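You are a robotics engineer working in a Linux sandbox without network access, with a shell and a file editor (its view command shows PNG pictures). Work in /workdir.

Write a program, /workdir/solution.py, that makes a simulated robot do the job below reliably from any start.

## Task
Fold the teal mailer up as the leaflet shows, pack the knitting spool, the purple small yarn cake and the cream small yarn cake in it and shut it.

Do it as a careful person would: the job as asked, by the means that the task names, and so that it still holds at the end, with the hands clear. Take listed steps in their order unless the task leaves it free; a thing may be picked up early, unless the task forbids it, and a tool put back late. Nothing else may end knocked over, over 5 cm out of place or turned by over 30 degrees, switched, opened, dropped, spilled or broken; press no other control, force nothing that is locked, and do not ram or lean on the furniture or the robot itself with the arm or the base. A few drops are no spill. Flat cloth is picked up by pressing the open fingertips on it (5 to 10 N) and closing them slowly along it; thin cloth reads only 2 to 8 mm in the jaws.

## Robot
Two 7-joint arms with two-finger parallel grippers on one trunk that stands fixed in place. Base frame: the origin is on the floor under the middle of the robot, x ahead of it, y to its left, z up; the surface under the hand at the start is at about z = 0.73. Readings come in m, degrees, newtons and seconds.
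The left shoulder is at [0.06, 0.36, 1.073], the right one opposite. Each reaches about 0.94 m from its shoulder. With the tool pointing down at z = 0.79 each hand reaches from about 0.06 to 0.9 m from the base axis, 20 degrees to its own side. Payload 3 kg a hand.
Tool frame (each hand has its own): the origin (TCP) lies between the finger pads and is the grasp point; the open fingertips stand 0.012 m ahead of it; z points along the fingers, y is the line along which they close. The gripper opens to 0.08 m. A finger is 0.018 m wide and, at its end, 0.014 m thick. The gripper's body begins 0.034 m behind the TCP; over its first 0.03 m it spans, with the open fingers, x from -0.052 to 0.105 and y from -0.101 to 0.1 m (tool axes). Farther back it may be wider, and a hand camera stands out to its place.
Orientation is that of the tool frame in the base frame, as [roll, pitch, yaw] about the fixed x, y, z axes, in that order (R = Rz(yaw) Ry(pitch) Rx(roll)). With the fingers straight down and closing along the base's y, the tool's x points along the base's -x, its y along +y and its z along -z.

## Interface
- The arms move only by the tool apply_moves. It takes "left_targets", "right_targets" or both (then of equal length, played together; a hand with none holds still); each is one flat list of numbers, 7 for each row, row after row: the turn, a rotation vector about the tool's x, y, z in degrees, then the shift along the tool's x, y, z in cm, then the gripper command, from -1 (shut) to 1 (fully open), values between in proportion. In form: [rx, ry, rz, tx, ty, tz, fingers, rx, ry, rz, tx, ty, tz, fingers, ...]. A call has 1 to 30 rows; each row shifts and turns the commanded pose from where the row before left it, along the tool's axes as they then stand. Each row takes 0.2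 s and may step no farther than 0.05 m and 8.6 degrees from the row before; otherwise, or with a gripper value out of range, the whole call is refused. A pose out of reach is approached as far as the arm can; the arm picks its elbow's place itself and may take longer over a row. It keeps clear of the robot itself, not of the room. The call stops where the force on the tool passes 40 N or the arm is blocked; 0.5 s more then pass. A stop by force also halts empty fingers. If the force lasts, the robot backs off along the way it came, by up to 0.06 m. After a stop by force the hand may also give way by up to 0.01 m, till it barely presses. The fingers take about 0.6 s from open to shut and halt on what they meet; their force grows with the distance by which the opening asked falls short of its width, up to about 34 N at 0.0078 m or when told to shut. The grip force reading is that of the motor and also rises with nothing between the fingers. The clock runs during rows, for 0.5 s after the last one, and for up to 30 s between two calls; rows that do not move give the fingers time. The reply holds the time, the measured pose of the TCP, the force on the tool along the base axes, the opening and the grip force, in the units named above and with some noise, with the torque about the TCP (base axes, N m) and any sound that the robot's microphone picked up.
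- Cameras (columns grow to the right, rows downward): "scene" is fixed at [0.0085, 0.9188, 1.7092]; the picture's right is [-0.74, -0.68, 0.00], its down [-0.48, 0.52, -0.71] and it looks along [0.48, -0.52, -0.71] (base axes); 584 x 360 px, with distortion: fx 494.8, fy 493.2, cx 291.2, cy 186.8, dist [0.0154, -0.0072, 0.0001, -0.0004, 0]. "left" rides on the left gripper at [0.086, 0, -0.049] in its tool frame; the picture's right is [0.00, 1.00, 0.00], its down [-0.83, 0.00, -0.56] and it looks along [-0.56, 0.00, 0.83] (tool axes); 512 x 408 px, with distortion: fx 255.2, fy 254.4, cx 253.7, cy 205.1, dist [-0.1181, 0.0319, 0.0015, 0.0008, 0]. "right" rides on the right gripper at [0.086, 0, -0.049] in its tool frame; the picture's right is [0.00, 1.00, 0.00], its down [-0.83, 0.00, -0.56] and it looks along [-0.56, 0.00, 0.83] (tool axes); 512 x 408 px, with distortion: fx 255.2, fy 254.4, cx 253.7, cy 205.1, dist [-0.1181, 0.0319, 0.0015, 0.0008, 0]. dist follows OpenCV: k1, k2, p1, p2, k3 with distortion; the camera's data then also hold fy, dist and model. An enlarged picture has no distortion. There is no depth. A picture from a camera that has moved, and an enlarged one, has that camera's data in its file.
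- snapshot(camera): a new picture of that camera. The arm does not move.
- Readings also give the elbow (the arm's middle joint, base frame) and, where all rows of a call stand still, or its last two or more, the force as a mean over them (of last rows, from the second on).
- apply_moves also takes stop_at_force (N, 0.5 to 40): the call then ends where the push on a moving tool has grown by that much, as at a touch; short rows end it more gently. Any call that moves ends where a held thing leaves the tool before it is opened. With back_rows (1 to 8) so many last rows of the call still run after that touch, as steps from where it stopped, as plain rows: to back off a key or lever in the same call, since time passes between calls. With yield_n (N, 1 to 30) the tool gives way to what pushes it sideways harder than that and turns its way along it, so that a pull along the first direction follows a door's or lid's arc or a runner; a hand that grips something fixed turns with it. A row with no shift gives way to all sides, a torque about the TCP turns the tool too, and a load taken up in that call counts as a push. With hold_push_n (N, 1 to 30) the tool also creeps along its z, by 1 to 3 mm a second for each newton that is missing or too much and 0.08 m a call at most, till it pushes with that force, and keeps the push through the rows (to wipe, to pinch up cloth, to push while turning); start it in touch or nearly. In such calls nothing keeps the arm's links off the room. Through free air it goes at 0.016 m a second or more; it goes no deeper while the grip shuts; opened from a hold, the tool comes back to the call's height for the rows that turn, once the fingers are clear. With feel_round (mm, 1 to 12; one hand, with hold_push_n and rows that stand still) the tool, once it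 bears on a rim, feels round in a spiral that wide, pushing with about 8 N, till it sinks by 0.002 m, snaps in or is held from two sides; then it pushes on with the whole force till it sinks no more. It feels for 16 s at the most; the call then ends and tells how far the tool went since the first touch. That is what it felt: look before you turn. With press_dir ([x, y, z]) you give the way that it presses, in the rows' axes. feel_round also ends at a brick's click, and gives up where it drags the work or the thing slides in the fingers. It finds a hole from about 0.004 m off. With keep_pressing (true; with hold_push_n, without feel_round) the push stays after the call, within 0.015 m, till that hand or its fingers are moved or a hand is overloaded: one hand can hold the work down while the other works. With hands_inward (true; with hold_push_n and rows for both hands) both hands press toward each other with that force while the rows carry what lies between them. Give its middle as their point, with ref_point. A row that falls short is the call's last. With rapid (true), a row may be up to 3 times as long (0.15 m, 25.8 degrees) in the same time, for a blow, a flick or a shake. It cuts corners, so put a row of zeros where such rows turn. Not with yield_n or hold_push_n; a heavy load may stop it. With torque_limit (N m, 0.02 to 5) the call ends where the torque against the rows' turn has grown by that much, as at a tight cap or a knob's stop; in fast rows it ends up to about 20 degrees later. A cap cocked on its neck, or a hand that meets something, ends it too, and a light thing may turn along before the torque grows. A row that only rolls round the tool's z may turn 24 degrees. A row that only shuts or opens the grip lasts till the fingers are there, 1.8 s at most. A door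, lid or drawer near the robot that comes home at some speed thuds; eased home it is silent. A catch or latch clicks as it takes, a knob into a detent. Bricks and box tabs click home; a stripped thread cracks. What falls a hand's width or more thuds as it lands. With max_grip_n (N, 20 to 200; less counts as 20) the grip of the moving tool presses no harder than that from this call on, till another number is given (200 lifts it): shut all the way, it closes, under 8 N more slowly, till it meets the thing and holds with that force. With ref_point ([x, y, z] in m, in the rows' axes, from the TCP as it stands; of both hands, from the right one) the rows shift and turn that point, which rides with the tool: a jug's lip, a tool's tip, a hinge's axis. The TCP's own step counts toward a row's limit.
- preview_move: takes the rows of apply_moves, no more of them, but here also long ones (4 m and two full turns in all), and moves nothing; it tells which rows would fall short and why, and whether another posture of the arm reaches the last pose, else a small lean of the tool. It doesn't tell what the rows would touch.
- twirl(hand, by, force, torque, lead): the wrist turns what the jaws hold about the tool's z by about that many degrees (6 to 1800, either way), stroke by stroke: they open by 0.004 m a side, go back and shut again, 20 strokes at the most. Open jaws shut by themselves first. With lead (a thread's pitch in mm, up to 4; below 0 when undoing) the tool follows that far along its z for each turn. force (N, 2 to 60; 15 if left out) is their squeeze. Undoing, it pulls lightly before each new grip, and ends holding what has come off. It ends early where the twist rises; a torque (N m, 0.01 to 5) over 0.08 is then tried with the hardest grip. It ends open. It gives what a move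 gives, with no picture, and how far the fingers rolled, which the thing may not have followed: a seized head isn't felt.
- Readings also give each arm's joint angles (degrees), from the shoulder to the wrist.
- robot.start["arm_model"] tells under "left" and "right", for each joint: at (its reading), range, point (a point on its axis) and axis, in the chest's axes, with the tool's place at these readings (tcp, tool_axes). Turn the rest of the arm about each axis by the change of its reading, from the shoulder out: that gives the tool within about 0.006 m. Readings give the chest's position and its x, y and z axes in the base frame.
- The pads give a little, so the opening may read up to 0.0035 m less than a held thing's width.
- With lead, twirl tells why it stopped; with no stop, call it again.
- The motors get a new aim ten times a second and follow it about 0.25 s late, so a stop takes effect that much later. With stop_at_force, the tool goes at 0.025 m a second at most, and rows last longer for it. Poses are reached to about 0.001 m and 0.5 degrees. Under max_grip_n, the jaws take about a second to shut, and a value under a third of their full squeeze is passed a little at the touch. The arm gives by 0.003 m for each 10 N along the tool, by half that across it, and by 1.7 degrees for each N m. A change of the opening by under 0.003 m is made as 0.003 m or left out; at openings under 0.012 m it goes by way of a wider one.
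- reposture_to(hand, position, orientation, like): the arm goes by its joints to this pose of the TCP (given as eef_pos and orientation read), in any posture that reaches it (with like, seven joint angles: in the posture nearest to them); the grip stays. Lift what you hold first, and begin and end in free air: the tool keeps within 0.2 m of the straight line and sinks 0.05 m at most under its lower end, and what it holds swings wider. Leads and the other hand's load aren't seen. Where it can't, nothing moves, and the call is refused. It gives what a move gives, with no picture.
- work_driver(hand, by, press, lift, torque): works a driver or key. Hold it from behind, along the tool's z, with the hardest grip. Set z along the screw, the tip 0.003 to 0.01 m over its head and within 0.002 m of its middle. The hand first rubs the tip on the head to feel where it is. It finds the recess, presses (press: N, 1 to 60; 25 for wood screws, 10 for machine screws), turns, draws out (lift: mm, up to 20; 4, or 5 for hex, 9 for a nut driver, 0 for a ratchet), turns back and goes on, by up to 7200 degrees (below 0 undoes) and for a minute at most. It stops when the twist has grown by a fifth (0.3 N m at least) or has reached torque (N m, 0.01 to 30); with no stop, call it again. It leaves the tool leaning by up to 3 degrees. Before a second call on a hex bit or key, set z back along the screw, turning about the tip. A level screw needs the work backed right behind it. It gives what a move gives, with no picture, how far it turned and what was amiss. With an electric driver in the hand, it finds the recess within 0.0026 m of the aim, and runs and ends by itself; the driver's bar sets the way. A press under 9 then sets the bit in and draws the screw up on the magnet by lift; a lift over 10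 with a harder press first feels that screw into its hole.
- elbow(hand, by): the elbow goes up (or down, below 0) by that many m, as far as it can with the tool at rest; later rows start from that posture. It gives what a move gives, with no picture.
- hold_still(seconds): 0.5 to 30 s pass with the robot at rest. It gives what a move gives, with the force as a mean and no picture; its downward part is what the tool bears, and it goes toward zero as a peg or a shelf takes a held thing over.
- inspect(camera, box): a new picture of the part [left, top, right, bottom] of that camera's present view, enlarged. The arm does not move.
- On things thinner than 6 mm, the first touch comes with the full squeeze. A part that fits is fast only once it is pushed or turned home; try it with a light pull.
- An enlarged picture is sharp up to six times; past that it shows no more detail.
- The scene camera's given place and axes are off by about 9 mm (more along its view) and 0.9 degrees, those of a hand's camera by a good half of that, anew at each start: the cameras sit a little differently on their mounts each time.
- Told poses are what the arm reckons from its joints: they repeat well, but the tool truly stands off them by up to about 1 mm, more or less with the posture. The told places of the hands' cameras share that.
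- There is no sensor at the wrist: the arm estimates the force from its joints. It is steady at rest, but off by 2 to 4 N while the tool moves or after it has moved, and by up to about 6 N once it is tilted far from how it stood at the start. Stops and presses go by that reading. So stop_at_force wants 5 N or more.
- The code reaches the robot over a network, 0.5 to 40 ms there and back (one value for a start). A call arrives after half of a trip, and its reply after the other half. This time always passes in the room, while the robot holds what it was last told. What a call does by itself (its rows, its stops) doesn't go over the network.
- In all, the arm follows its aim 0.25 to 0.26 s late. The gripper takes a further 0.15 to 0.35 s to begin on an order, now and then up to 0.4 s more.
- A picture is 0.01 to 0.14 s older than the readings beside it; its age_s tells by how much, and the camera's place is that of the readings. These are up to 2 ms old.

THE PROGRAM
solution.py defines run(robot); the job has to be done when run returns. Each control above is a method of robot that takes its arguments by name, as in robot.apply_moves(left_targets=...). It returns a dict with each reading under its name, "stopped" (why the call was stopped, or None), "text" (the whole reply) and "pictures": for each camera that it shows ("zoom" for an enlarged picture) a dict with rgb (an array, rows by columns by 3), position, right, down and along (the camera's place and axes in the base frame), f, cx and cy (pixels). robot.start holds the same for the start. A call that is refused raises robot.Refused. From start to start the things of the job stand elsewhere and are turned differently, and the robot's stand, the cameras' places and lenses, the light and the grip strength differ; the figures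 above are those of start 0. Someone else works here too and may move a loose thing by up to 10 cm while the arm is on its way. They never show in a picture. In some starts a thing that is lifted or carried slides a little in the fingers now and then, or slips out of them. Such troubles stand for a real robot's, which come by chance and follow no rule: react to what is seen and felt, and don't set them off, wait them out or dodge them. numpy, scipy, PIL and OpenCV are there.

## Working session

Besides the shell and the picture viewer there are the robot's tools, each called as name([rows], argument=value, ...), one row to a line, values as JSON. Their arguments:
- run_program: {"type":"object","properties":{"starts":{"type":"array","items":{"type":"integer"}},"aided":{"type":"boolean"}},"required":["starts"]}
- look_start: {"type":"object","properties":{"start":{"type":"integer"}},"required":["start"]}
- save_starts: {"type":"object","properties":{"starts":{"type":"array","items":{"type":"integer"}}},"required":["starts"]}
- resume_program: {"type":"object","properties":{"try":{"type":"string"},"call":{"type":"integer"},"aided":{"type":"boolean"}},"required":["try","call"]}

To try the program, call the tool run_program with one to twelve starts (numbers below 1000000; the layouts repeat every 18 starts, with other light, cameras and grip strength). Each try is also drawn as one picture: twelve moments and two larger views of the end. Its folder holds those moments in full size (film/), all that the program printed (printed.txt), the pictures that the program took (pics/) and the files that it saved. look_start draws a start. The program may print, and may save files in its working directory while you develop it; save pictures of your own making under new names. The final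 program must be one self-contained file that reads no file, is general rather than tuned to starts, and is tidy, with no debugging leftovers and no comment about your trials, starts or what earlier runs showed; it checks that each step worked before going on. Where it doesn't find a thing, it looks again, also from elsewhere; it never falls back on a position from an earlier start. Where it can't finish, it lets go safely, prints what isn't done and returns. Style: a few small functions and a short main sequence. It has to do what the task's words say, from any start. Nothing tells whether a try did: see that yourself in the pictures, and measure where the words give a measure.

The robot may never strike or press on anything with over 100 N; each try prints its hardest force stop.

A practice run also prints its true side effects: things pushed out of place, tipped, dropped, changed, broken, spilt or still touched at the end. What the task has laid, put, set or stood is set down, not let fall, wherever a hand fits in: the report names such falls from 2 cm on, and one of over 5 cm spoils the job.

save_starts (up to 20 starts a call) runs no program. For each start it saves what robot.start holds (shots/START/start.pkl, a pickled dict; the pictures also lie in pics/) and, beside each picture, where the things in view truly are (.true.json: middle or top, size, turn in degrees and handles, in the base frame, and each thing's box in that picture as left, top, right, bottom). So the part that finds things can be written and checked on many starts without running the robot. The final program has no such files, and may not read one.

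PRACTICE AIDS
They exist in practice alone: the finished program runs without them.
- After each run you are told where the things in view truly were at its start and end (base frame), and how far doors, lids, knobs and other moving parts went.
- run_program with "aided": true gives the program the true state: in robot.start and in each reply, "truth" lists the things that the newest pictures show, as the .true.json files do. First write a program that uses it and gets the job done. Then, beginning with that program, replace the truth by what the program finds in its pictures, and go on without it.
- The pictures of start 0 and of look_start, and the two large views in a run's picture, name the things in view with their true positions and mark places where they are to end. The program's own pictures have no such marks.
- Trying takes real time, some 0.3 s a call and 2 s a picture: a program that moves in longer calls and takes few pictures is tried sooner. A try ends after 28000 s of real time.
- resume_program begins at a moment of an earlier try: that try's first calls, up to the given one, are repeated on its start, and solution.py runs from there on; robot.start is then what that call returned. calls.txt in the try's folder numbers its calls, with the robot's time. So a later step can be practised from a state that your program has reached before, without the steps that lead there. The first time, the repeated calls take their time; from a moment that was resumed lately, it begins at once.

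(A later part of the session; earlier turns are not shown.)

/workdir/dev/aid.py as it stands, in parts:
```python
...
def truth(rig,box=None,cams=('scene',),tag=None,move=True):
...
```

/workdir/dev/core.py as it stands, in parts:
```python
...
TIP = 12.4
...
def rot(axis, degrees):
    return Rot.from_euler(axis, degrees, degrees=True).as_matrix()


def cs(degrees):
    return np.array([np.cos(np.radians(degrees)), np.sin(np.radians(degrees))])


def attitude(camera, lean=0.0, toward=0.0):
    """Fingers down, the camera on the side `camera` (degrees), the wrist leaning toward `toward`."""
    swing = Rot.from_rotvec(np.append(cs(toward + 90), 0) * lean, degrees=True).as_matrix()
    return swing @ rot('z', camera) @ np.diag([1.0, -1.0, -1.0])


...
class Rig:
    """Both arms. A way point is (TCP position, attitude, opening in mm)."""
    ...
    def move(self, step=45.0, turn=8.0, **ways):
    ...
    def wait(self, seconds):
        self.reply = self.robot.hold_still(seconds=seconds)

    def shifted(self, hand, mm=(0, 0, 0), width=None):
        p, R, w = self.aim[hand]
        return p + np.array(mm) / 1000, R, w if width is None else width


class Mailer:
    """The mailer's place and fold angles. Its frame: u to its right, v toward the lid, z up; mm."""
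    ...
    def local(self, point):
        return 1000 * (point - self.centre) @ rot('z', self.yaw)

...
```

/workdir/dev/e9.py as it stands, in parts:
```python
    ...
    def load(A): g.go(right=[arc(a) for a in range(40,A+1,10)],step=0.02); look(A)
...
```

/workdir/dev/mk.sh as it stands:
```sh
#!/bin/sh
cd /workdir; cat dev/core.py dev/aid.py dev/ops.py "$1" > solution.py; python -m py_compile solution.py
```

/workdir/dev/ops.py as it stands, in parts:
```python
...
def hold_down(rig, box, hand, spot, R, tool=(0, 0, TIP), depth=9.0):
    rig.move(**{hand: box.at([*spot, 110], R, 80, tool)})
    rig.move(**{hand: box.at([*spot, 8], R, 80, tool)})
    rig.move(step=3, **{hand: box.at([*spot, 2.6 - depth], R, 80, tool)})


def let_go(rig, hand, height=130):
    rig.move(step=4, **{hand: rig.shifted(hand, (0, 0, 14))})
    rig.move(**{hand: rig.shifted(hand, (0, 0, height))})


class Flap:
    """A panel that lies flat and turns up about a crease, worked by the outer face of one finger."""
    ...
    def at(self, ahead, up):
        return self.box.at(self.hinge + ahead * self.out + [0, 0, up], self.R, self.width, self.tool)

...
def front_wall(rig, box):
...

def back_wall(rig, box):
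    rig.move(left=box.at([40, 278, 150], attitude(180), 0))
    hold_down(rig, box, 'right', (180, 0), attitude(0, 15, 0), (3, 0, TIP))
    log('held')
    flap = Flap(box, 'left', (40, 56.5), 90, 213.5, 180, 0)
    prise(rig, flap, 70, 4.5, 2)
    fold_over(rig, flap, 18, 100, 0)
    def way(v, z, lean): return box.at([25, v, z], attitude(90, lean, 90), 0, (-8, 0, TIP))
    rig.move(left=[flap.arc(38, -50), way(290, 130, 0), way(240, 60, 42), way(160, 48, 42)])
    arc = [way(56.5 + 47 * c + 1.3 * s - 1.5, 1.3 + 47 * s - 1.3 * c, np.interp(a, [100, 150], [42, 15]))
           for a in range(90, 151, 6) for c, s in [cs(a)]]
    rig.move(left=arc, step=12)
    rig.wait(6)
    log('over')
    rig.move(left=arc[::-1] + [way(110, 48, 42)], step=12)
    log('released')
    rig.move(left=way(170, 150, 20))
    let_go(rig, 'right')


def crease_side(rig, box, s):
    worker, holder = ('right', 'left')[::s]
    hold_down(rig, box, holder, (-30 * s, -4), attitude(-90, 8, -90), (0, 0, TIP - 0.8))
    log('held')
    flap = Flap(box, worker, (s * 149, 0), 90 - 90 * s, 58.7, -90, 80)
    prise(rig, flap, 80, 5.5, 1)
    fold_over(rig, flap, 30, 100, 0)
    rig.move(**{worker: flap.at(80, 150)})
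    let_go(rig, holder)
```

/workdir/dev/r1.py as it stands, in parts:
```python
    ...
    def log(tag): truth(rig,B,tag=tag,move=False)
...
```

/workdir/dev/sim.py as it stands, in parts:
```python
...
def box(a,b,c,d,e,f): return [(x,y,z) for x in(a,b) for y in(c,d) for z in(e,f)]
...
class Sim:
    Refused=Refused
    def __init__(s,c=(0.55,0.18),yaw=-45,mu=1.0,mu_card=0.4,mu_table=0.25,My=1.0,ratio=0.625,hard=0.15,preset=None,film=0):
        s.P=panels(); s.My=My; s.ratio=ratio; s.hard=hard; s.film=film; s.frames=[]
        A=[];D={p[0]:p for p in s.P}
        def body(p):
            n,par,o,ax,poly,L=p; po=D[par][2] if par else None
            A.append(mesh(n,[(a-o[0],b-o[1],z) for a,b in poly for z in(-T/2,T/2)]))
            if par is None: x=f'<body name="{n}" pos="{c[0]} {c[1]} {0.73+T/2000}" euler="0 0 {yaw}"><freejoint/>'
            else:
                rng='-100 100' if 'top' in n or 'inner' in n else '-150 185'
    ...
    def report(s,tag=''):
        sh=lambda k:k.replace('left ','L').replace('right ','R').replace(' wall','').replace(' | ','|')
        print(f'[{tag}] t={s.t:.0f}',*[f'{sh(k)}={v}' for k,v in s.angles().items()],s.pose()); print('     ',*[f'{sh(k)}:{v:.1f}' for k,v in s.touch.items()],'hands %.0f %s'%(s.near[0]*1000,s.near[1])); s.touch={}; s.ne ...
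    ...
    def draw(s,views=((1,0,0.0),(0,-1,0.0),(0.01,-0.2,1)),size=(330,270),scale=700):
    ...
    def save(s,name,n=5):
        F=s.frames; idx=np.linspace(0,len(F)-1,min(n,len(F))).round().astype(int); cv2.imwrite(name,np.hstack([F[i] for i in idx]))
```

resume_program(try="runs/022_start0", call=52, aided=true)

```text
start 0: the program ran to its end; ended at 114 s after 26 calls; force stops 0; side effects: none; picture: runs/023_start0/film.png
truly, at the start (base frame, m): teal mailer middle [0.548, 0.198, 0.731], turned -66.0 degrees; knitting spool middle [0.736, -0.217, 0.751], turned 124.0 degrees; teal mailer inside top [0.552, 0.2, 0.733], turned -66.0 degrees; small yarn cake middle [0.661, -0.253, 0.753], turned -56.0 degrees; small yarn cake middle [0.604, -0.321, 0.753], turned -16.0 degrees; wooden tray middle [0.668, -0.263, 0.737], turned 124.0 degrees; teal mailer back wall middle [0.625, 0.233, 0.731], turned to -0.0 degrees (shut 90.0, open 0.0); teal mailer lid middle [0.7, 0.266, 0.731], turned to -0.0 degrees (shut 90.0, open 0.0); teal mailer left back ear middle [0.577, 0.337, 0.731], turned to 0.0 degrees (shut 90.0, open 0.0); teal mailer left lid wing middle [0.66, 0.36, 0.731], turned to 0.0 degrees (shut 90.0, open 0.0); teal mailer left outer wall middle [0.499, 0.309, 0.731], turned to -0.0 degrees (shut 90.0, open 0.0); teal mailer right back ear middle [0.67, 0.127, 0.731], turned to 0.0 degrees (shut 90.0, open 0.0); teal mailer right lid wing middle [0.743, 0.173, 0.731], turned to 0.0 degrees (shut 90.0, open 0.0); teal mailer left wall top middle [0.486, 0.337, 0.731], turned to 0.0 degrees (shut 90.0, open 0.0); teal mailer tuck flap middle [0.772, 0.298, 0.731], turned to -0.0 degrees (shut 90.0, open 0.0);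 teal mailer right outer wall middle [0.597, 0.088, 0.731], turned to -0.0 degrees (shut 90.0, open 0.0)
truly, at the end (base frame, m): teal mailer middle [0.519, 0.191, 0.731], turned -46.0 degrees; knitting spool middle [0.736, -0.217, 0.751], turned 124.0 degrees; teal mailer inside top [0.522, 0.194, 0.733], turned -46.0 degrees; teal mailer right lid wing middle [0.627, 0.153, 0.842], turned to 0.0 degrees (shut 90.0, open 0.0); teal mailer right inner wall middle [0.645, 0.06, 0.731], turned to 0.1 degrees (shut 90.0, open 0.0); teal mailer right front ear middle [0.555, 0.067, 0.757], turned to -0.8 degrees (shut 90.0, open 0.0); teal mailer right wall top middle [0.624, 0.082, 0.732], turned to -0.1 degrees (shut 90.0, open 0.0); teal mailer right back ear middle [0.643, 0.151, 0.757], turned to -7.0 degrees (shut 90.0, open 0.0); teal mailer right outer wall middle [0.603, 0.104, 0.732], turned to 0.0 degrees (shut 90.0, open 0.0); teal mailer lid middle [0.556, 0.227, 0.84], turned to 14.6 degrees (shut 90.0, open 0.0); teal mailer tuck flap middle [0.546, 0.217, 0.918], turned to 1.4 degrees (shut 90.0, open 0.0); teal mailer left lid wing middle [0.485, 0.3, 0.842], turned to -0.0 degrees (shut 90.0, open 0.0); teal mailer back wall middle [0.561, 0.232, 0.759], turned to 85.5 degrees (shut 90.0, open 0.0); teal mailer front wall middle [0.476, 0.15, 0.759], turned to 82.8 degrees (shut 90.0, open 0.0); teal mailer left back ear middle [0.484, 0.317, 0.757], turned to -7.0 degrees (shut 90.0, open 0.0); kit box leaflet middle [0.942, 0.324, 0.863], turned -92.0 degrees
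truly, parts that move: teal mailer back wall turns from 90 (shut) to 0 (open) degrees: -0 at the start, -1.5 to 145.2 on the way, 85.5 at the end; teal mailer lid turns from 90 (shut) to 0 (open) degrees: -0 at the start, -0 to 32.9 on the way, 14.6 at the end; teal mailer left back ear turns from 90 (shut) to 0 (open) degrees: 0 at the start, -20.3 to 0 on the way, -7 at the end; teal mailer left lid wing turns from 90 (shut) to 0 (open) degrees: 0 at the start, 0 to 0 on the way, -0 at the end; teal mailer left outer wall turns from 90 (shut) to 0 (open) degrees: -0 at the start, -0 to -0 on the way, 0 at the end; teal mailer right back ear turns from 90 (shut) to 0 (open) degrees: 0 at the start, -20.3 to 1.1 on the way, -7 at the end; teal mailer right lid wing turns from 90 (shut) to 0 (open) degrees: 0 at the start, 0 to 0 on the way, 0 at the end; teal mailer left wall top turns from 90 (shut) to 0 (open) degrees: 0 at the start, 0 to 0.1 on the way, 0.1 at the end
>> pre t 78.7 ([0.521, 0.192, 0.733], -47.0, 0) fw=82.9 lid=6.4 rbe=1.1 row=-1.3 F [-1.2  2.9  1. ] [ 0.4 -4.4 17.3] w 0.0 79.9
[-0.5  1.5  0.4]
>> 20 t 80.2 ([0.521, 0.192, 0.732], -47.0, 0) fw=82.9 lid=19.4 rbe=1.1 tf=1.4 F [-1.1  4.1 -0.2] [ 0.7 -2.9 15.6] w 0.0 79.9
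[-0.7  0.7 -0.2]
>> 40 t 81.9 ([0.52, 0.192, 0.732], -47.0, 0) bw=17.3 fw=82.9 lid=28.7 rbe=1.1 row=-1.3 tf=3.4 F [-2.2  3.3 -1.5] [ 0.8 -3.7 16.8] w 0.0 79.9
[-1.2  0.3 -0.5]
>> 60 t 83.5 ([0.52, 0.192, 0.732], -47.0, 0) bw=35.3 fw=82.9 lid=31.3 rbe=1.1 tf=3.8 F [-0.5  2.2 -0.9] [ 0.5 -3.4 16.1] w 0.0 79.9
[-0.7  0.1 -0.4]
>> 80 t 85.1 ([0.521, 0.192, 0.732], -47.0, 0) bw=54.2 fw=82.9 lid=32.9 rbe=1.1 row=-1.7 tf=3.8 F [-0.5  1.3 -1.1] [ 0.3 -2.7 16.1] w 0.0 79.9
[-1.4  0.4  0.1]
>> 100 t 87.4 ([0.521, 0.192, 0.732], -47.0, 0) bw=78.1 fw=82.9 lid=30.0 rbe=1.1 tf=3.7 F [-0.2  0.6  0.8] [ 0.5 -3.7 16.9] w 0.0 79.9
[-1.4  0.5 -0.5]
>> rel t 89.5 ([0.521, 0.192, 0.732], -47.0, 0) bw=34.5 fw=82.9 lid=14.2 rbe=1.1 tf=1.4 F [-1.9  0.4  0.2] [ 0.5 -3.9 17. ] w 0.0 79.9
>> behind t 94.5 ([0.521, 0.192, 0.732], -47.0, 0) bw=42.9 lid=15.4 rbe=1.1 tf=1.4 F [-2.5  1.9 -0.8] [ 0.5 -2.9 16. ] w 0.0 79.9
>> over t 105.3 ([0.519, 0.19, 0.731], -47.0, 0) bw=145.2 fw=82.8 lbe=-20.3 lid=14.7 rbe=-20.3 F [-2.6  6.6  6.1] [ 1.  -3.4 16.3] w 0.0 79.9
[-0.9  2.7  2.6]
>> released t 109.5 ([0.519, 0.191, 0.732], -47.0, 0) bw=85.6 lbe=-7.0 lid=14.6 rbe=-7.0 tf=1.4 F [-2.4  0.7  0.4] [ 1.  -2.7 16. ] w 0.0 79.9
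>> end t 113.8 ([0.519, 0.191, 0.731], -47.0, 0) bw=85.5 fw=82.8 lid=14.6 rbe=-7.0 tf=1.4 F [-1.5 -0.3 -0.8] [ 1.5  0.8 -0.6] w 0.0 79.9
```

```bash
cd /workdir; python - <<'E'
s=open('dev/ops.py').read()
a=s.index('def back_wall')
s=s[:a]+'''def back_wall(rig, box):
    rig.move(left=box.at([40, 278, 150], attitude(180), 0))
    hold_down(rig, box, 'right', (180, 0), attitude(0, 15, 0), (3, 0, TIP))
    log('held')
    flap = Flap(box, 'left', (40, 56.5), 90, 213.5, 180, 0)
    rig.move(left=flap.at(221.5, 6))
    rig.move(step=3, left=[flap.at(217.5, -2.3), flap.at(208.5, -2.3)])
    rig.move(step=8, left=[flap.arc(a, 5 + a / 14) for a in np.linspace(0, 27, 20)[1:]])
    log('prised')
    rig.move(step=15, left=[flap.arc(20, 0), flap.arc(12, -6), flap.at(224, 6)])
    log('released')
    rig.move(step=3, left=[flap.at(217.5, 0), flap.at(210.5, 0)])
    rig.move(step=25, left=[flap.arc(a, np.interp(a, [0, 40], [3, 4]), 12) for a in np.arange(7, 103, 5)])
    log('up')
    rig.move(step=40, left=[flap.arc(a, -3, 12) for a in range(92, 35, -8)])
    def way(v, z, lean): return box.at([0, v, z], attitude(90, lean, 90), 0, (-8, 0, TIP))
    rig.move(left=[flap.arc(36, -50), way(270, 120, 0), way(230, 70, 30), way(190, 55, 42), way(140, 44, 42)])
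    arc = [way(56.5 + 47 * c + 1.3 * s - 1.5, 1.3 + 47 * s - 1.3 * c, np.interp(a, [100, 150], [42, 15]))
           for a in range(78, 151, 6) for c, s in [cs(a)]]
    rig.move(left=arc, step=12)
    rig.wait(6)
    log('over')
    rig.move(left=arc[::-1] + [way(110, 48, 42)], step=12)
    rig.move(left=way(190, 150, 20))
    let_go(rig, 'right')


def side_hand(s):
    return 'right' if s > 0 else 'left'


def grip(rig, hand, way, press=4.0):
    """Shut on a standing wall and press it onto the table."""
    p, R, _ = way
    rig.move(**{hand: way})
    rig.move(**{hand: [(p, R, 0)] * 4})
    rig.move(step=2, **{hand: rig.shifted(hand, (0, 0, -press))})


def ungrip(rig, hand, press=4.0, width=40, height=60):
    rig.move(step=2, **{hand: rig.shifted(hand, (0, 0, press - 0.5))})
    rig.move(**{hand: [rig.shifted(hand, width=width)] * 4})
    rig.move(**{hand: rig.shifted(hand, (0, 0, height))})


def hold_front(rig, box, s):
    hand, out = side_hand(s), 90 - 90 * s
    R = attitude(out, 30, out)
    rig.move(**{hand: [box.at([s * 70, -90, 130], R, 50), box.at([s * 60, -60, 75], R, 50)]})
    grip(rig, hand, box.at([s * 60, -56.5, 33], R, 50))


def back_ear(rig, box, s, angle=140):
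    hand = side_hand(s)

    def way(a, gap=0.0, z=30.0, r=38.0):
        heading = 90 - s * (90 + min(a, 90))
        c, n = cs(a)
        corner = np.clip((a - 90) / 10, 0, 1)
        point = [s * (90 + r * c + (1.3 + gap) * n), 56.5 - r * n + (1.3 + gap) * c, z]
        return box.at(point, attitude(heading, 30, heading), 80, (-7 * corner, s * 54, TIP))
    rig.move(**{hand: [way(0, 15, 150, 90), way(0, 15, 32, 70), way(0, 15)]})
    rig.move(step=15, **{hand: [way(a) for a in np.linspace(0, angle, 15)]})
    rig.wait(2)
    log('ear over')
    rig.move(step=15, **{hand: [way(a) for a in np.arange(angle - 10, 89, -10)] + [way(90, 25), way(90, 25, 75)]})
    log('ear released')


def front_ear(rig, box, s, angle=140):
    hand = side_hand(s)

    def way(a, gap=0.0, z=28.0, r=38.0):
        c, n = cs(a)
        off = 1.3 + gap + 7 * abs(n) + 8.6 * abs(c)
        point = [s * (90 + r * c + off * n), -56.5 + r * n - off * c, z]
        return box.at(point, attitude(-90), 80, (0, s * 47, TIP))
    rig.move(**{hand: [way(0, 20, 80), way(0, 20)]})
    rig.move(step=15, **{hand: [way(a) for a in np.linspace(0, angle, 15)]})
    rig.wait(2)
    log('ear over')
    rig.move(step=15, **{hand: [way(a) for a in np.arange(angle - 10, 89, -10)] + [way(90, 25), way(90, 25, 75)]})
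    log('ear released')


def lid_back(rig, box):
    R = attitude(-90, 30, -90)
    rig.move(right=box.at([98, 14, 75], R, 60))
    grip(rig, 'right', box.at([92, 24, 22], R, 60), 6)
    log('ear held')
    ungrip(rig, 'left')
    arc = [box.at([-30, 56.5 + 135 * c - 1.3 * n, 56 + 135 * n + 1.3 * c], attitude(-90), 0, (-7, 0, TIP))
           for a in range(122, 39, -8) for c, n in [cs(a)]]
    rig.move(left=[box.at([-90, -60, 200], attitude(200), 0), arc[0]])
    rig.move(left=arc, step=25)
    rig.wait(2)
    log('lid over')
    rig.move(left=arc[:1:-1], step=25)
    log('lid released')
    ungrip(rig, 'right', 6)
'''
open('dev/ops.py','w').write(s)
s=open('dev/sim.py').read()
s=s.replace('mu_table=0.25','mu_table=0.6'); open('dev/sim.py','w').write(s)
E
cat > dev/t1.py <<'E'
import sys,time; sys.path.insert(0,'dev'); from sim import Sim
for f in('core','aid','ops'): exec(open(f'dev/{f}.py').read())
s=Sim(film=1.0,preset={'front wall':(145,83),'back wall':(148,85),'lid':(38,14)}); rig=Rig(s); B=truth(rig); log=s.report
rig.move(left=B.at([-250,0,200],attitude(180),80))
hold_front(rig,B,-1); log('held')
back_ear(rig,B,1); front_ear(rig,B,1); lid_back(rig,B); log('end')
E
time python dev/t1.py
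```

```text
[held] t=7 front=90 back=83 lid=13 [549.9, 179.9, 731.3, -45.0, 0.0]
      front|Ltip b:35.1 front|Ltip a:34.8 hands 1000 
[ear over] t=19 front=90 back=87 lid=12 Rback ear=137 [549.6, 180.1, 731.3, -44.9, 0.0]
      front|Ltip a:35.4 front|Ltip b:36.4 Rback ear|Rtip a:2.4 Lbody|Llid wing:0.4 hands 55 left box | right body
[ear released] t=22 front=90 back=84 lid=12 Rback ear=74 [549.6, 180.1, 731.3, -45.0, 0.0]
      front|Ltip a:35.6 front|Ltip b:36.3 Rback ear|Rtip a:1.6 Rback ear|Rmid a:0.7 hands 55 left box | right body
[ear over] t=29 front=90 back=82 lid=13 Rfront ear=139 Rback ear=72 [549.2, 180.6, 731.3, -45.1, 0.0]
      front|Ltip a:42.9 front|Ltip b:43.7 Rfront ear|Rmid a:2.7 Rfront ear|Rtip a:1.9 hands 56 left box | right body
[ear released] t=32 front=90 back=82 lid=13 Rfront ear=75 Rback ear=71 [549.2, 180.1, 731.3, -45.0, 0.0]
      front|Ltip a:36.8 front|Ltip b:38.6 Rfront ear|Rmid a:2.3 hands 57 left box | right body
[ear held] t=36 front=90 back=84 lid=13 Rfront ear=74 Rback ear=90 [550.6, 179.6, 731.3, -45.2, 0.0]
      front|Ltip a:39.4 front|Ltip b:38.9 Rback ear|Rtip b:36.6 Rback ear|Rtip a:37.3 hands 29 left box | right body
[lid over] t=47 front=82 back=88 lid=-31 Rfront ear=69 Rback ear=73 [564.5, 209.9, 731.3, -62.3, 0.0]
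      front|Ltip a:35.4 front|Ltip b:35.3 Rback ear|Rtip a:44.7 Rback ear|Rtip b:45.2 Lbody|tuck flap:0.4 Rbody|Rfront ear:4.6 Lmid b|tuck flap:1.0 Ltip b|tuck flap:2.0 hands 0 left body | right wrist
[lid released] t=50 front=82 back=89 lid=-9 Rfront ear=68 Rback ear=70 [566.8, 213.6, 731.5, -64.6, 0.1]
      Ltip b|tuck flap:1.3 Rback ear|Rtip a:37.9 Rback ear|Rtip b:38.6 Rbody|Rfront ear:2.8 hands 37 left body | right wrist
[end] t=53 front=81 back=84 lid=-9 Rfront ear=68 Rback ear=70 [567.3, 214.0, 731.3, -64.7, 0.0]
      Rback ear|Rtip a:36.3 Rback ear|Rtip b:36.8 Rbody|Rfront ear:0.3 hands 5 left body | right wrist
real	0m17.662s
user	0m17.049s
sys	0m0.205s
```

```bash
cd /workdir; python - <<'E'
s=open('dev/ops.py').read()
a=s.index('def lid_back')
s=s[:a]+'''def lid_back(rig, box):
    R = attitude(-90, 30, -90)
    rig.move(right=box.at([98, 14, 75], R, 60))
    grip(rig, 'right', box.at([91, 24, 30], R, 60), 7)
    log('ear held')
    ungrip(rig, 'left')
    R = attitude(90, 30, 90)
    def way(a, r=135): c, n = cs(a); return box.at([25, 56.5 + r * c - 1.3 * n, 56 + r * n + 1.3 * c], R, 0, (7, 0, TIP))
    rig.move(left=[box.at([-130, -60, 250], attitude(180), 0), box.at([-90, 10, 250], R, 0), way(112, 190), way(112)])
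    rig.move(left=[way(a) for a in range(104, 39, -8)], step=25)
    rig.wait(2)
    log('lid over')
    rig.move(left=[way(a) for a in range(48, 100, 8)] + [way(96, 200)], step=25)
    log('lid released')
    rig.move(left=box.at([-150, 0, 250], attitude(180), 0))
    ungrip(rig, 'right', 7)
'''
open('dev/ops.py','w').write(s)
E
time python dev/t1.py | tail -8
```

```text
[ear held] t=36 front=90 back=84 lid=13 Rfront ear=74 Rback ear=90 [550.3, 179.9, 731.3, -45.1, 0.0]
      front|Ltip a:36.5 front|Ltip b:39.8 Rback ear|Rtip b:36.5 Rback ear|Rtip a:38.5 hands 28 left box | right body
[lid over] t=48 front=81 back=89 lid=-42 Rfront ear=71 Rback ear=76 [562.2, 206.6, 731.3, -59.2, 0.0]
      front|Ltip a:35.9 front|Ltip b:36.2 Rback ear|Rtip a:41.4 Rback ear|Rtip b:42.6 Lbody|tuck flap:0.2 Lmid a|tuck flap:3.5 Ltip a|tuck flap:1.5 hands 28 left box | right body
[lid released] t=51 front=81 back=90 lid=-16 Rfront ear=71 Rback ear=68 [569.9, 219.2, 731.5, -67.4, 0.2]
      Ltip a|tuck flap:1.3 Rback ear|Rtip a:44.2 Rback ear|Rtip b:43.9 Lmid a|tuck flap:0.5 Lroot a|tuck flap:0.3 hands 59 left tip a | right wrist
[end] t=57 front=80 back=82 lid=-15 Rfront ear=70 Rback ear=67 [569.8, 219.2, 731.3, -67.8, 0.0]
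      Rback ear|Rtip a:40.4 Rback ear|Rtip b:40.7 hands 1000 
real	0m18.386s
user	0m18.101s
sys	0m0.120s
```

```bash
cd /workdir; python - <<'E'
s=open('dev/ops.py').read()
a=s.index('def lid_back')
s=s[:a]+'''def lid_back(rig, box, now=104):
    R = attitude(-90, 30, -90)
    rig.move(right=box.at([98, 14, 75], R, 60))
    grip(rig, 'right', box.at([91, 24, 30], R, 60), 4)
    log('ear held')
    ungrip(rig, 'left')
    def way(a, w=0, r=134): c, n = cs(a); return box.at([-40, 56.5 + r * c, 56.3 + r * n], attitude(180, 90 - a, 90), w)
    rig.move(left=[box.at([-130, -60, 250], attitude(180), 80), way(now, 80, 200)])
    grip(rig, 'left', way(now, 80), 0)
    rig.move(left=[way(a) for a in np.linspace(now, 42, 9)], step=25)
    rig.wait(2)
    log('lid over')
    rig.move(left=[way(a) for a in np.linspace(48, 70, 4)], step=25)
    rig.move(left=[way(70, 80)] * 4 + [way(70, 80, 200)])
    log('lid released')
    rig.move(left=box.at([-150, 0, 250], attitude(180), 80))
    ungrip(rig, 'right', 4)


def side_wall(rig, box, s):
    hand = side_hand(s)
    flap = Flap(box, hand, (s * 93.4, 0), 90 - 90 * s, 114.3, -90, 40)
    rig.move(**{hand: [flap.at(122.3, 90), flap.at(122.3, 6)]})
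    rig.move(step=3, **{hand: [flap.at(118.3, -2.3), flap.at(109.3, -2.3)]})
    rig.move(step=8, **{hand: [flap.arc(a, 5 + a / 14) for a in np.linspace(0, 35, 15)[1:]]})
    log('prised')
    rig.move(step=15, **{hand: [flap.arc(27, 0), flap.arc(18, -6), flap.at(122, 6)]})
    log('released')
    rig.move(step=3, **{hand: [flap.at(117, 3), flap.at(108, 3)]})

    def way(outer, bend, r, lean, width, push=0.0):
        """The inboard fingertip on the inner wall, r from its crease."""
        u, z = np.array([93.4, 1.3]) + 54.9 * cs(outer) + 6.7 * cs(outer + bend / 2) \\
            + r * cs(outer + bend) + (1.3 - push) * cs(outer + bend - 90)
        corner = 14 * np.clip((outer + bend - 180 + lean + 5) / 10, 0, 1)
        return box.at([s * u, 0, z], attitude(-90, lean, 90 - 90 * s), width, (0, s * (width / 2 + 14 - corner), TIP))
    rig.move(step=15, **{hand: [flap.arc(a, np.interp(a, [15, 100], [6, 9]), 11) for a in np.arange(15, 101, 5)]})
    log('up')
    for b0, b1 in ((45, 90), (90, 120), (120, 150), (150, 180)):
        rig.move(step=8, **{hand: [way(91, b, np.interp(b, [45, 90, 120, 180], [43, 36, 28, 36]),
                                       np.interp(b, [45, 80, 120, 170], [0, 20, 15, 0]),
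                                       np.interp(b, [90, 105, 120, 150, 180], [42, 40, 35, 27, 8]), 1)
                                   for b in np.arange(b0, b1 + 1, 5)]})
        log(b1)
'''
open('dev/ops.py','w').write(s)
E
cat > dev/t1.py <<'E'
import sys,time; sys.path.insert(0,'dev'); from sim import Sim
for f in('core','aid','ops'): exec(open(f'dev/{f}.py').read())
s=Sim(film=1.0,preset={'front wall':(145,83),'back wall':(148,85),'lid':(38,14),'right back ear':(137,72),'right front ear':(137,72)}); rig=Rig(s); B=truth(rig); log=s.report
rig.move(left=B.at([-250,0,200],attitude(180),80))
hold_front(rig,B,-1); log('held')
lid_back(rig,B); log('end')
E
python dev/t1.py
cat > dev/t2.py <<'E'
import sys,time; sys.path.insert(0,'dev'); from sim import Sim
for f in('core','aid','ops'): exec(open(f'dev/{f}.py').read())
s=Sim(film=0,preset={'front wall':(145,83),'back wall':(148,85),'right back ear':(137,72),'right front ear':(137,72)}); rig=Rig(s); B=truth(rig)
s.views=((0,-1,0.0),)
def log(t): s.report(t); s.frames.append(s.draw(scale=1100,size=(330,230)))
rig.move(left=B.at([-250,0,200],attitude(180),80))
hold_front(rig,B,-1); log('held')
side_wall(rig,B,1); s.save('v/a.png',8)
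E
python dev/t2.py
```

```text
[held] t=7 front=90 back=83 lid=13 Rfront ear=73 Rback ear=73 [549.9, 179.9, 731.3, -45.0, 0.0]
      front|Ltip b:34.5 front|Ltip a:34.3 hands 1000 
[ear held] t=12 front=90 back=83 lid=13 Rfront ear=73 Rback ear=90 [550.0, 179.8, 731.3, -45.1, 0.0]
      front|Ltip a:35.5 front|Ltip b:36.5 Rback ear|Rtip b:36.0 Rback ear|Rtip a:36.4 hands 29 left box | right body
[lid over] t=25 front=81 back=86 lid=-42 tuck flap=-2 Rfront ear=74 Rback ear=90 [551.2, 180.4, 731.3, -44.5, 0.1]
      front|Ltip a:35.6 front|Ltip b:36.6 Rback ear|Rtip a:42.6 Rback ear|Rtip b:41.2 Ltip a|tuck flap:62.4 Ltip b|tuck flap:62.4 hands 29 left box | right body
[lid released] t=28 front=80 back=88 lid=-16 Rfront ear=74 Rback ear=83 [556.6, 193.9, 731.7, -52.2, 0.2]
      Ltip a|tuck flap:62.2 Ltip b|tuck flap:63.1 Rback ear|Rtip a:41.6 Rback ear|Rtip b:40.4 hands 1000 
[end] t=32 front=80 back=84 lid=-16 Rfront ear=74 Rback ear=77 [560.2, 202.7, 731.3, -57.2, 0.0]
      Rback ear|Rtip a:43.6 Rback ear|Rtip b:42.0 hands 1000 
[held] t=7 front=90 back=82 Rfront ear=73 Rback ear=73 [549.8, 180.0, 731.3, -45.0, 0.0]
      front|Ltip b:41.1 front|Ltip a:40.3 hands 1000 
[prised] t=15 front=90 back=81 Rfront ear=73 Rback ear=73 [549.0, 180.7, 731.3, -45.0, 0.0]
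      front|Ltip a:36.4 front|Ltip b:39.4 Rtip a|table:4.6 Rtip b|table:2.3 Rinner|Rtip a:9.5 Rfront ear|Router:5.8 hands 1000 
[released] t=17 front=90 back=81 Rfront ear=73 Rback ear=73 [549.1, 180.6, 731.3, -45.0, 0.0]
      front|Ltip a:33.8 front|Ltip b:34.8 hands 1000 
[up] t=23 front=90 back=81 Rfront ear=74 Rback ear=74 [549.2, 180.5, 731.3, -45.0, 0.0]
      front|Ltip a:33.8 front|Ltip b:35.1 hands 1000 
[90] t=26 front=90 back=81 Rfront ear=74 Rback ear=74 [549.2, 180.4, 731.3, -45.0, 0.0]
      front|Ltip a:33.8 front|Ltip b:34.7 hands 51 left box | right body
[120] t=27 front=91 back=80 Rfront ear=70 Rback ear=74 [549.2, 180.4, 731.3, -45.0, 0.0]
      front|Ltip a:39.3 front|Ltip b:36.4 Rfront ear|Rtip b:6.8 hands 46 left box | right body
[150] t=29 front=90 back=80 Rfront ear=70 Rback ear=74 [549.1, 180.1, 731.3, -45.2, 0.0]
      front|Ltip a:39.4 front|Ltip b:36.6 Rfront ear|Rtip b:15.2 hands 36 left box | right body
[180] t=31 front=90 back=81 Rfront ear=71 Rback ear=73 [548.9, 180.0, 731.3, -45.2, 0.0]
      front|Ltip a:37.4 front|Ltip b:38.2 Rfront ear|Rtip b:11.2 Rback ear|Rtip b:10.6 hands 34 left box | right body
```

```bash
cd /workdir; tail -3 runs/023_start0/calls.txt; cat > dev/r1.py <<'E'
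def run(robot):
    global log
    rig=Rig(robot); B=box=truth(rig,tag='start')
    def log(tag): truth(rig,B,('scene','right'),tag=tag,move=False)
    rig.move(left=B.at([-150,200,200],attitude(180),80))
    rig.move(left=B.at([-220,-20,200],attitude(180),80), right=B.at([200,60,180],attitude(0),80))
    hold_front(rig,B,-1); truth(rig,B,tag='held')
    back_ear(rig,B,1,150); front_ear(rig,B,1,150); lid_back(rig,B); log('end')
E
dev/mk.sh dev/r1.py
```

```text
76 112.7 s apply_moves
77 113.8 s apply_moves
78 113.8 s snapshot
```

resume_program(try="runs/023_start0", call=77, aided=true)

```text
start 0: the program crashed; ended at 126 s after 9 calls; force stops 0; side effects: kit box front is still touched; picture: runs/024_start0/film.png
truly, at the start (base frame, m): teal mailer middle [0.548, 0.198, 0.731], turned -66.0 degrees; knitting spool middle [0.736, -0.217, 0.751], turned 124.0 degrees; teal mailer inside top [0.552, 0.2, 0.733], turned -66.0 degrees; small yarn cake middle [0.661, -0.253, 0.753], turned -56.0 degrees; small yarn cake middle [0.604, -0.321, 0.753], turned -16.0 degrees; wooden tray middle [0.668, -0.263, 0.737], turned 124.0 degrees; teal mailer back wall middle [0.625, 0.233, 0.731], turned to -0.0 degrees (shut 90.0, open 0.0); teal mailer lid middle [0.7, 0.266, 0.731], turned to -0.0 degrees (shut 90.0, open 0.0); teal mailer left back ear middle [0.577, 0.337, 0.731], turned to 0.0 degrees (shut 90.0, open 0.0); teal mailer left lid wing middle [0.66, 0.36, 0.731], turned to 0.0 degrees (shut 90.0, open 0.0); teal mailer left outer wall middle [0.499, 0.309, 0.731], turned to -0.0 degrees (shut 90.0, open 0.0); teal mailer right back ear middle [0.67, 0.127, 0.731], turned to 0.0 degrees (shut 90.0, open 0.0); teal mailer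 right lid wing middle [0.743, 0.173, 0.731], turned to 0.0 degrees (shut 90.0, open 0.0); teal mailer left wall top middle [0.486, 0.337, 0.731], turned to 0.0 degrees (shut 90.0, open 0.0); teal mailer tuck flap middle [0.772, 0.298, 0.731], turned to -0.0 degrees (shut 90.0, open 0.0); teal mailer right outer wall middle [0.597, 0.088, 0.731], turned to -0.0 degrees (shut 90.0, open 0.0)
truly, at the end (base frame, m): teal mailer middle [0.519, 0.192, 0.732], turned -46.0 degrees; teal mailer inside top [0.522, 0.194, 0.733], turned -46.0 degrees; small yarn cake middle [0.661, -0.253, 0.753], turned -56.0 degrees; small yarn cake middle [0.604, -0.321, 0.753], turned -16.0 degrees; teal mailer left front ear middle [0.398, 0.235, 0.758], turned to -0.8 degrees (shut 90.0, open 0.0); teal mailer front wall middle [0.478, 0.152, 0.759], turned to 89.5 degrees (shut 90.0, open 0.0); teal mailer left outer wall middle [0.435, 0.279, 0.732], turned to 0.1 degrees (shut 90.0, open 0.0); teal mailer left wall top middle [0.414, 0.301, 0.732], turned to 0.1 degrees (shut 90.0, open 0.0); teal mailer right lid wing middle [0.63, 0.157, 0.842], turned to 0.0 degrees (shut 90.0, open 0.0); teal mailer left back ear middle [0.485, 0.318, 0.757], turned to -7.0 degrees (shut 90.0, open 0.0); teal mailer back wall middle [0.562, 0.233, 0.759], turned to 82.6 degrees (shut 90.0, open 0.0); teal mailer left inner wall middle [0.393, 0.323, 0.732], turned to -0.0 degrees (shut 90.0, open 0.0); teal mailer left lid wing middle [0.489, 0.305, 0.842], turned to -0.0 degrees (shut 90.0, open 0.0); teal mailer lid middle [0.56, 0.231, 0.841], turned to 14.5 degrees (shut 90.0, open 0.0); teal mailer right back ear middle [0.643, 0.152, 0.757], turned to -7.0 degrees (shut 90.0, open 0.0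); teal mailer right front ear middle [0.557, 0.069, 0.758], turned to -0.8 degrees (shut 90.0, open 0.0)
truly, parts that move: teal mailer back wall turns from 90 (shut) to 0 (open) degrees: -0 at the start, -1.4 to 145.2 on the way, 82.6 at the end; teal mailer lid turns from 90 (shut) to 0 (open) degrees: -0 at the start, -0 to 32.9 on the way, 14.5 at the end; teal mailer left back ear turns from 90 (shut) to 0 (open) degrees: 0 at the start, -20.3 to 0 on the way, -7 at the end; teal mailer left lid wing turns from 90 (shut) to 0 (open) degrees: 0 at the start, 0 to 0 on the way, -0 at the end; teal mailer left outer wall turns from 90 (shut) to 0 (open) degrees: -0 at the start, -0 to 0.1 on the way, 0.1 at the end; teal mailer right back ear turns from 90 (shut) to 0 (open) degrees: 0 at the start, -20.3 to 1.1 on the way, -7 at the end; teal mailer right lid wing turns from 90 (shut) to 0 (open) degrees: 0 at the start, 0 to 0 on the way, 0 at the end; teal mailer left wall top turns from 90 (shut) to 0 (open) degrees: 0 at the start, 0 to 0.1 on the way, 0.1 at the end
>> start t 113.8 ([0.519, 0.191, 0.731], -46.2, 0) bw=85.5 fw=82.8 lbe=-7.0 lid=14.6 rbe=-7.0 tf=1.4 F [-1.5 -0.3 -0.8] [ 1.5  0.7 -0.6] w 0.0 79.9
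>> held t 125.3 ([0.519, 0.192, 0.732], -46.2, 0) bw=82.6 fw=89.4 lbe=-7.0 lid=14.5 rbe=-7.0 F [-2.7 -0.3 10.7] [-0.2  0.6  1.1] w 2.9 79.9
Traceback (most recent call last):
  File "solution.py", line 350, in run
    back_ear(rig,B,1,150); front_ear(rig,B,1,150); lid_back(rig,B); log('end')
    ~~~~~~~~^^^^^^^^^^^^^
  File "solution.py", line 275, in back_ear
    rig.move(**{hand: [way(0, 15, 150, 90), way(0, 15, 32, 70), way(0, 15)]})
    ~~~~~~~~^^^^^^^^^^^^^^^^^^^^^^^^^^^^^^^^^^^^^^^^^^^^^^^^^^^^^^^^^^^^^^^^^
  File "solution.py", line 84, in move
    raise Trouble(self.reply['stopped'] or short[0])
<run_path>.Trouble: right hand out of reach, approached as far as the arm can: row 2 (row 2: the arm is stretched; short by 0.016 m and 6.0 degrees)
```

```bash
cd /workdir; python - <<'E'
import json,glob,numpy as np
for n in range(18):
    T={}
    for f in glob.glob(f'shots/{n}/pics/*.true.json'):
        for e in json.load(open(f))['things']: T[e['name']]=e
    m=T['teal mailer']; t=T.get('wooden tray'); l=T.get('kit box leaflet')
    s=''
    if t:
        a=np.radians(t['yaw']); C=np.array([[np.cos(a),-np.sin(a)],[np.sin(a),np.cos(a)]])@np.array([[.075,.075,-.075,-.075],[.13,-.13,.13,-.13]])+np.array(t['centre'][:2])[:,None]
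        k=np.argsort(-C[1])[:2]; s=f"tray {t['centre'][:2]} {t['yaw']} corners {C[:,k].T.round(2).tolist()}"
    print(n,m['centre'],m['yaw'],s,l and (l['centre'],l.get('yaw'),l.get('size'),l.get('tilt')),[(k,v['centre'][:2]) for k,v in T.items() if 'mailer' not in k and k not in('wooden tray','kit box leaflet','knitting spool','small yarn cake')])
E
python - <<'E'
import pickle,numpy as np
s=pickle.load(open('/workdir/shots/0/start.pkl','rb')); print(s['arm_model']['right'])
E
```

```text
0 [0.548, 0.198, 0.731] -66.0 tray [0.668, -0.263] 124.0 corners [[0.73, -0.13], [0.82, -0.25]] None []
1 [0.572, 0.075, 0.731] -30.0 tray [0.626, -0.203] -100.0 corners [[0.51, -0.11], [0.77, -0.15]] None []
2 [0.661, 0.242, 0.731] -68.0 tray [0.722, -0.118] 97.0 corners [[0.84, -0.03], [0.58, -0.06]] None []
3 [0.569, 0.21, 0.731] -124.0 tray [0.609, -0.198] -161.0 corners [[0.64, -0.05], [0.5, -0.1]] None []
4 [0.525, 0.085, 0.731] -105.0 tray [0.668, -0.272] 42.0 corners [[0.64, -0.13], [0.53, -0.23]] None []
5 [0.573, 0.131, 0.731] -84.0  None []
6 [0.561, 0.161, 0.731] -106.0  None []
7 [0.579, 0.201, 0.731] 40.0 tray [0.598, -0.24] 155.0 corners [[0.58, -0.09], [0.72, -0.15]] None []
8 [0.608, 0.213, 0.731] -73.0 tray [0.703, -0.163] -143.0 corners [[0.68, -0.01], [0.56, -0.1]] None []
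9 [0.588, 0.118, 0.731] -29.0  None []
10 [0.542, 0.079, 0.731] -123.0 tray [0.536, -0.281] 93.0 corners [[0.66, -0.2], [0.4, -0.21]] None []
11 [0.548, 0.238, 0.731] -116.0 tray [0.681, -0.178] -115.0 corners [[0.59, -0.06], [0.83, -0.16]] None []
12 [0.596, 0.164, 0.731] -110.0 tray [0.583, -0.26] -22.0 corners [[0.56, -0.11], [0.7, -0.17]] None []
13 [0.647, 0.132, 0.731] 0.0 tray [0.594, -0.248] -104.0 corners [[0.49, -0.14], [0.74, -0.21]] None []
14 [0.519, 0.135, 0.731] -122.0 tray [0.692, -0.174] -76.0 corners [[0.8, -0.07], [0.55, -0.13]] None []
15 [0.54, 0.154, 0.731] -64.0 tray [0.545, -0.203] 5.0 corners [[0.61, -0.07], [0.46, -0.08]] None []
16 [0.599, 0.174, 0.731] -103.0 tray [0.644, -0.2] -171.0 corners [[0.7, -0.06], [0.55, -0.08]] None []
17 [0.609, 0.22, 0.731] -81.0  None []
{'at': [7.37, -6.25, 5.44, 139.0, 0.83, 47.23, 12.23], 'range': [[-164.0, 164.0], [-99.0, 99.0], [-164.0, 164.0], [6.0, 174.0], [-164.0, 164.0], [-33.0, 179.0], [-209.0, 119.0]], 'point': [[0.06, -0.36, 0.0], [0.06, -0.36, 0.0], [0.0259, -0.3644, 0.3141], [0.1058, -0.3462, 0.3231], [0.4358, -0.2735, 0.1228], [0.4358, -0.2735, 0.1228], [0.5218, -0.2548, 0.0158]], 'axis': [[0.0, 0.0, 1.0], [-0.1283, 0.9917, 0.0], [-0.108, -0.014, 0.9941], [-0.2212, 0.9752, -0.0103], [0.7174, 0.1555, -0.6791], [-0.2116, 0.9774, 0.0004], [0.0, 0.0004, -1.0]], 'slides': [False, False, False, False, False, False, False], 'tcp': [0.5218, -0.2548, -0.0842], 'tool_axes': [[-1.0, 0.0002, 0.0], [0.0002, 1.0, 0.0003], [0.0, 0.0004, -1.0]]}
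```

```bash
cd /workdir; cat > dev/dry.py <<'E'
"""Kinematics-only stand-in: reports the wrist's reach per logged stage."""
import numpy as np
from scipy.spatial.transform import Rotation as Rot
def reach(h,p,R):
    S=np.array([0.06,0.36 if h=='left' else -0.36,1.073]); d=p-0.2104*R[:,2]-S; z=d@R[:,2]; rho=np.linalg.norm(d-z*R[:,2])
    return np.hypot(rho-0.088,z)
class Dry:
    def __init__(s):
        s.P={'left':[np.array([0.6,0.25,1.05]),np.diag([-1.,1,-1]),80],'right':[np.array([0.5,-0.25,1.0]),np.diag([-1.,1,-1]),80]}; s.t=0; s.m={}; s.start=s.reply()
    def reply(s):
        r={'clock':s.t,'stopped':None,'text':''}
        for h,(p,R,w) in s.P.items():
            r[h+'_eef_pos']=p; r[h+'_orientation']=Rot.from_matrix(R).as_euler('xyz',degrees=True); r[h+'_gripper_width']=w/1000; r[h+'_ft_force']=[0,0,0]
        return r
    def apply_moves(s,left_targets=None,right_targets=None,**k):
        for h,t in(('left',left_targets),('right',right_targets)):
            if t is None: continue
            for w in np.reshape(t,(-1,7)):
                p,R,_=s.P[h]; s.P[h]=[p+R@w[3:6]/100,R@Rot.from_rotvec(w[:3],degrees=True).as_matrix(),40*(w[6]+1)]
                s.m[h]=max(s.m.get(h,0),reach(h,*s.P[h][:2]))
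        s.t+=0.5+0.2*len(left_targets or right_targets)/7; return s.reply()
    def hold_still(s,seconds): s.t+=seconds; return s.reply()
    def report(s,tag): print(tag,round(s.t),{h:round(float(v),3) for h,v in s.m.items()},'<<<<' if max(s.m.values(),default=0)>0.705 else ''); s.m={}
E
python - <<'E'
s=open('/workdir/dev/ops.py').read()
s=s.replace('''way(270, 120, 0), way(230, 70, 30), way(190, 55, 42), way(140, 44, 42)])''','''way(275, 120, 0), way(240, 70, 8), way(190, 50, 22), way(140, 44, 32)])''')
s=s.replace("np.interp(a, [100, 150], [42, 15])","np.interp(a, [100, 150], [32, 15])").replace("[way(110, 48, 42)]","[way(110, 48, 32)]")
s=s.replace('''def back_ear(''','''def carry(rig, box, s, centre, yaw):
    """Slide the mailer by the front wall, which the hand on side s holds."""
    hand = side_hand(s)
    rig.move(step=2, **{hand: rig.shifted(hand, (0, 0, 4))})
    p, R, w = rig.aim[hand]
    spot, R = box.local(p), rot('z', -box.yaw) @ R
    start, goal, way = np.append(box.centre[:2], box.yaw), np.append(centre, yaw), []
    for x, y, turn in np.linspace(start, goal, int(abs(goal - start)[2] / 6) + 2):
        box.centre[:2], box.yaw = (x, y), turn
        way.append(box.at(spot, R, w, (0, 0, 0)))
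    rig.move(step=20, **{hand: way})
    rig.move(step=2, **{hand: rig.shifted(hand, (0, 0, -4))})


def back_ear(''')
open('/workdir/dev/ops.py','w').write(s)
E
cat > dev/t3.py <<'E'
import sys; sys.path.insert(0,'dev'); from dry import Dry
for f in('core','aid','ops'): exec(open(f'dev/{f}.py').read())
s=Dry(); rig=Rig(s); log=s.report
B=Mailer((0.595,0.18),-50)
front_wall(rig,B); back_wall(rig,B); log('back'); hold_front(rig,B,-1); carry(rig,B,-1,(0.595,0.26),-90); log('carried')
back_ear(rig,B,1,150); front_ear(rig,B,1,150); lid_back(rig,B); log('lid')
hold_front(rig,B,1); back_ear(rig,B,-1,150); front_ear(rig,B,-1,150); side_wall(rig,B,-1); side_wall(rig,B,1)
E
python dev/t3.py
```

```text
held 5 {'left': 0.587} 
prised 15 {'right': 0.547} 
released 18 {'right': 0.541} 
over 29 {'right': 0.607} 
released 31 {'right': 0.598} 
held 42 {'right': 0.699, 'left': 0.687} 
prised 50 {'left': 0.706} <<<<
released 52 {'left': 0.708} <<<<
up 58 {'left': 0.706} <<<<
over 75 {'left': 0.692} 
back 82 {'left': 0.661, 'right': 0.698} 
carried 93 {'left': 0.629} 
ear over 102 {'right': 0.692} 
ear released 105 {'right': 0.611} 
ear over 112 {'right': 0.638} 
ear released 115 {'right': 0.638} 
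ear held 120 {'right': 0.628} 
lid over 132 {'left': 0.8} <<<<
lid released 135 {'left': 0.768} <<<<
lid 139 {'left': 0.618, 'right': 0.627} 
ear over 155 {'right': 0.609, 'left': 0.606} 
ear released 158 {'left': 0.409} 
ear over 165 {'left': 0.441} 
ear released 168 {'left': 0.443} 
prised 174 {'left': 0.482} 
released 176 {'left': 0.481} 
up 182 {'left': 0.481} 
90 185 {'left': 0.455} 
120 187 {'left': 0.456} 
150 189 {'left': 0.457} 
180 191 {'left': 0.458} 
prised 199 {'right': 0.587} 
released 201 {'right': 0.582} 
up 207 {'right': 0.657} 
90 210 {'right': 0.663} 
120 212 {'right': 0.642} 
150 214 {'right': 0.661} 
180 215 {'right': 0.674} 
```

```bash
cd /workdir; python - <<'E'
s=open('/workdir/dev/ops.py').read()
a=s.index('def back_wall'); b=s.index('def side_hand')
s=s[:a]+'''def raise_lid(rig, box):
    rig.move(left=box.at([40, 278, 150], attitude(180), 0))
    hold_down(rig, box, 'right', (180, 0), attitude(0, 10, 0), (3, 0, TIP))
    log('held', True)
    flap = Flap(box, 'left', (40, 56.5), 90, 213.5, 180, 0)
    rig.move(left=flap.at(221.5, 6))
    rig.move(step=3, left=[flap.at(217.5, -2.3), flap.at(208.5, -2.3)])
    rig.move(step=8, left=[flap.arc(a, 5 + a / 14) for a in np.linspace(0, 27, 20)[1:]])
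    log('prised')
    rig.move(step=15, left=[flap.arc(20, 0), flap.arc(12, -6), flap.at(222, 6)])
    log('released')
    rig.move(step=3, left=[flap.at(217.5, 0), flap.at(210.5, 0)])
    rig.move(step=25, left=[flap.arc(a, np.interp(a, [0, 40], [3, 4]), 12) for a in np.arange(7, 118, 5)])
    log('up')
    rig.move(step=40, left=[flap.arc(a, -3, 12) for a in range(108, 43, -8)] + [flap.arc(42, -45)])


def back_wall(rig, box):
    def way(v, z, lean): return box.at([0, v, z], attitude(90, lean, 90), 0, (-8, 0, TIP))
    rig.move(left=[way(265, 140, -5), way(240, 70, 8), way(190, 50, 22), way(140, 44, 30)])
    log('behind')
    arc = [way(56.5 + 46 * c + 1.3 * s - 1.5, 1.3 + 46 * s - 1.3 * c, 30) for a in range(80, 153, 6) for c, s in [cs(a)]]
    rig.move(left=arc, step=12)
    log('over')
    let_go(rig, 'right', 80)
    log('holder off')

    def under(a, r=128): c, s = cs(a); return box.at([20, 11 + r * c, 33 + r * s], attitude(-90, 40, -90), 0, (-7, 0, TIP))
    rig.move(right=[box.at([170, -130, 110], attitude(-45, 10, -90), 0), under(168, 200), under(172)])
    rig.move(right=[under(a) for a in range(164, 99, -8)], step=25)
    rig.wait(2)
    log('lid over')
    rig.move(left=arc[::-1] + [way(100, 48, 30), way(190, 60, 20)], step=12)
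    rig.move(right=box.at([150, -150, 180], attitude(-90), 80), left=way(230, 230, -5))
    log('end', True)


'''+s[b:]
a=s.index('def lid_back'); b=s.index('def side_wall')
s=s[:a]+s[b:]
open('/workdir/dev/ops.py','w').write(s)
E
cat > dev/t1.py <<'E'
import sys,time; sys.path.insert(0,'dev'); from sim import Sim
for f in('core','aid','ops'): exec(open(f'dev/{f}.py').read())
s=Sim(film=0,preset={'front wall':(145,83),'back wall':(100,48),'lid':(38,14)}); rig=Rig(s); B=truth(rig)
s.views=((1,0,0.0),)
def log(t,m=0): s.report(t); s.frames.append(s.draw(scale=700,size=(400,230)))
hold_down(rig, B, 'right', (180, 0), attitude(0, 10, 0), (3, 0, TIP))
rig.move(left=B.at([40,250,300],attitude(180),0)); rig.move(left=B.at([40,260,170],attitude(180),0))
back_wall(rig,B); s.save('v/a.png',4)
E
python dev/t1.py
cat > dev/t3.py <<'E'
import sys; sys.path.insert(0,'dev'); from dry import Dry
for f in('core','aid','ops'): exec(open(f'dev/{f}.py').read())
s=Dry(); rig=Rig(s); log=lambda t,m=0:s.report(t)
B=Mailer((0.595,0.18),-50)
raise_lid(rig,B); back_wall(rig,B)
E
python dev/t3.py
```

```text
[behind] t=14 front=80 back=50 lid=13 [550.0, 180.0, 731.3, -45.0, 0.0]
      Rinner|Rtip a:11.9 Rinner|Rtip b:9.9 Lbox|lid:0.2 hands 1000 
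[over] t=18 front=80 back=145 lid=14 Rback ear=-7 Lback ear=-7 [548.6, 178.7, 731.3, -44.5, 0.0]
      Lbox|lid:1.2 Rinner|Rtip a:12.1 Rinner|Rtip b:10.0 back|Ltip a:7.4 back|Ltip b:4.9 base|Rback ear:41.9 base|Lback ear:41.9 Rback ear|Router:7.8 Lback ear|Louter:7.8 hands 41 left body | right box
[holder off] t=21 front=79 back=145 lid=14 Rback ear=-8 Lback ear=-8 [548.5, 178.5, 731.3, -44.5, 0.0]
      base|Rback ear:43.5 base|Lback ear:43.5 back|Ltip a:7.4 back|Ltip b:4.9 Rback ear|Router:7.1 Lback ear|Louter:7.1 Rinner|Rtip a:11.9 Rinner|Rtip b:9.7 hands 38 left body | right box
[lid over] t=28 front=79 back=143 lid=-44 tuck flap=-2 Rback ear=-6 Lback ear=-6 [547.7, 177.8, 731.3, -44.5, 0.0]
      base|Rback ear:43.5 base|Lback ear:43.5 back|Ltip a:8.8 back|Ltip b:6.5 Rback ear|Router:7.1 Lback ear|Louter:7.1 Rroot a|tuck flap:1.0 Rtip a|tuck flap:1.5 hands 47 left box | right tip a
[end] t=35 front=79 back=81 lid=-15 [533.2, 162.9, 731.3, -44.9, 0.0]
      base|Rback ear:25.2 base|Lback ear:25.2 back|Ltip a:8.2 back|Ltip b:5.8 Rtip a|tuck flap:1.3 Rback ear|Router:6.3 Lback ear|Louter:6.3 Lbox|lid:0.8 hands 47 left box | right tip a
held 8 {'left': 0.687, 'right': 0.695} 
prised 16 {'left': 0.706} <<<<
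released 18 {'left': 0.706} <<<<
up 25 {'left': 0.705} <<<<
behind 32 {'left': 0.678} 
over 36 {'left': 0.648} 
holder off 38 {'right': 0.694} 
lid over 46 {'right': 0.655} 
end 53 {'left': 0.662, 'right': 0.528} 
```

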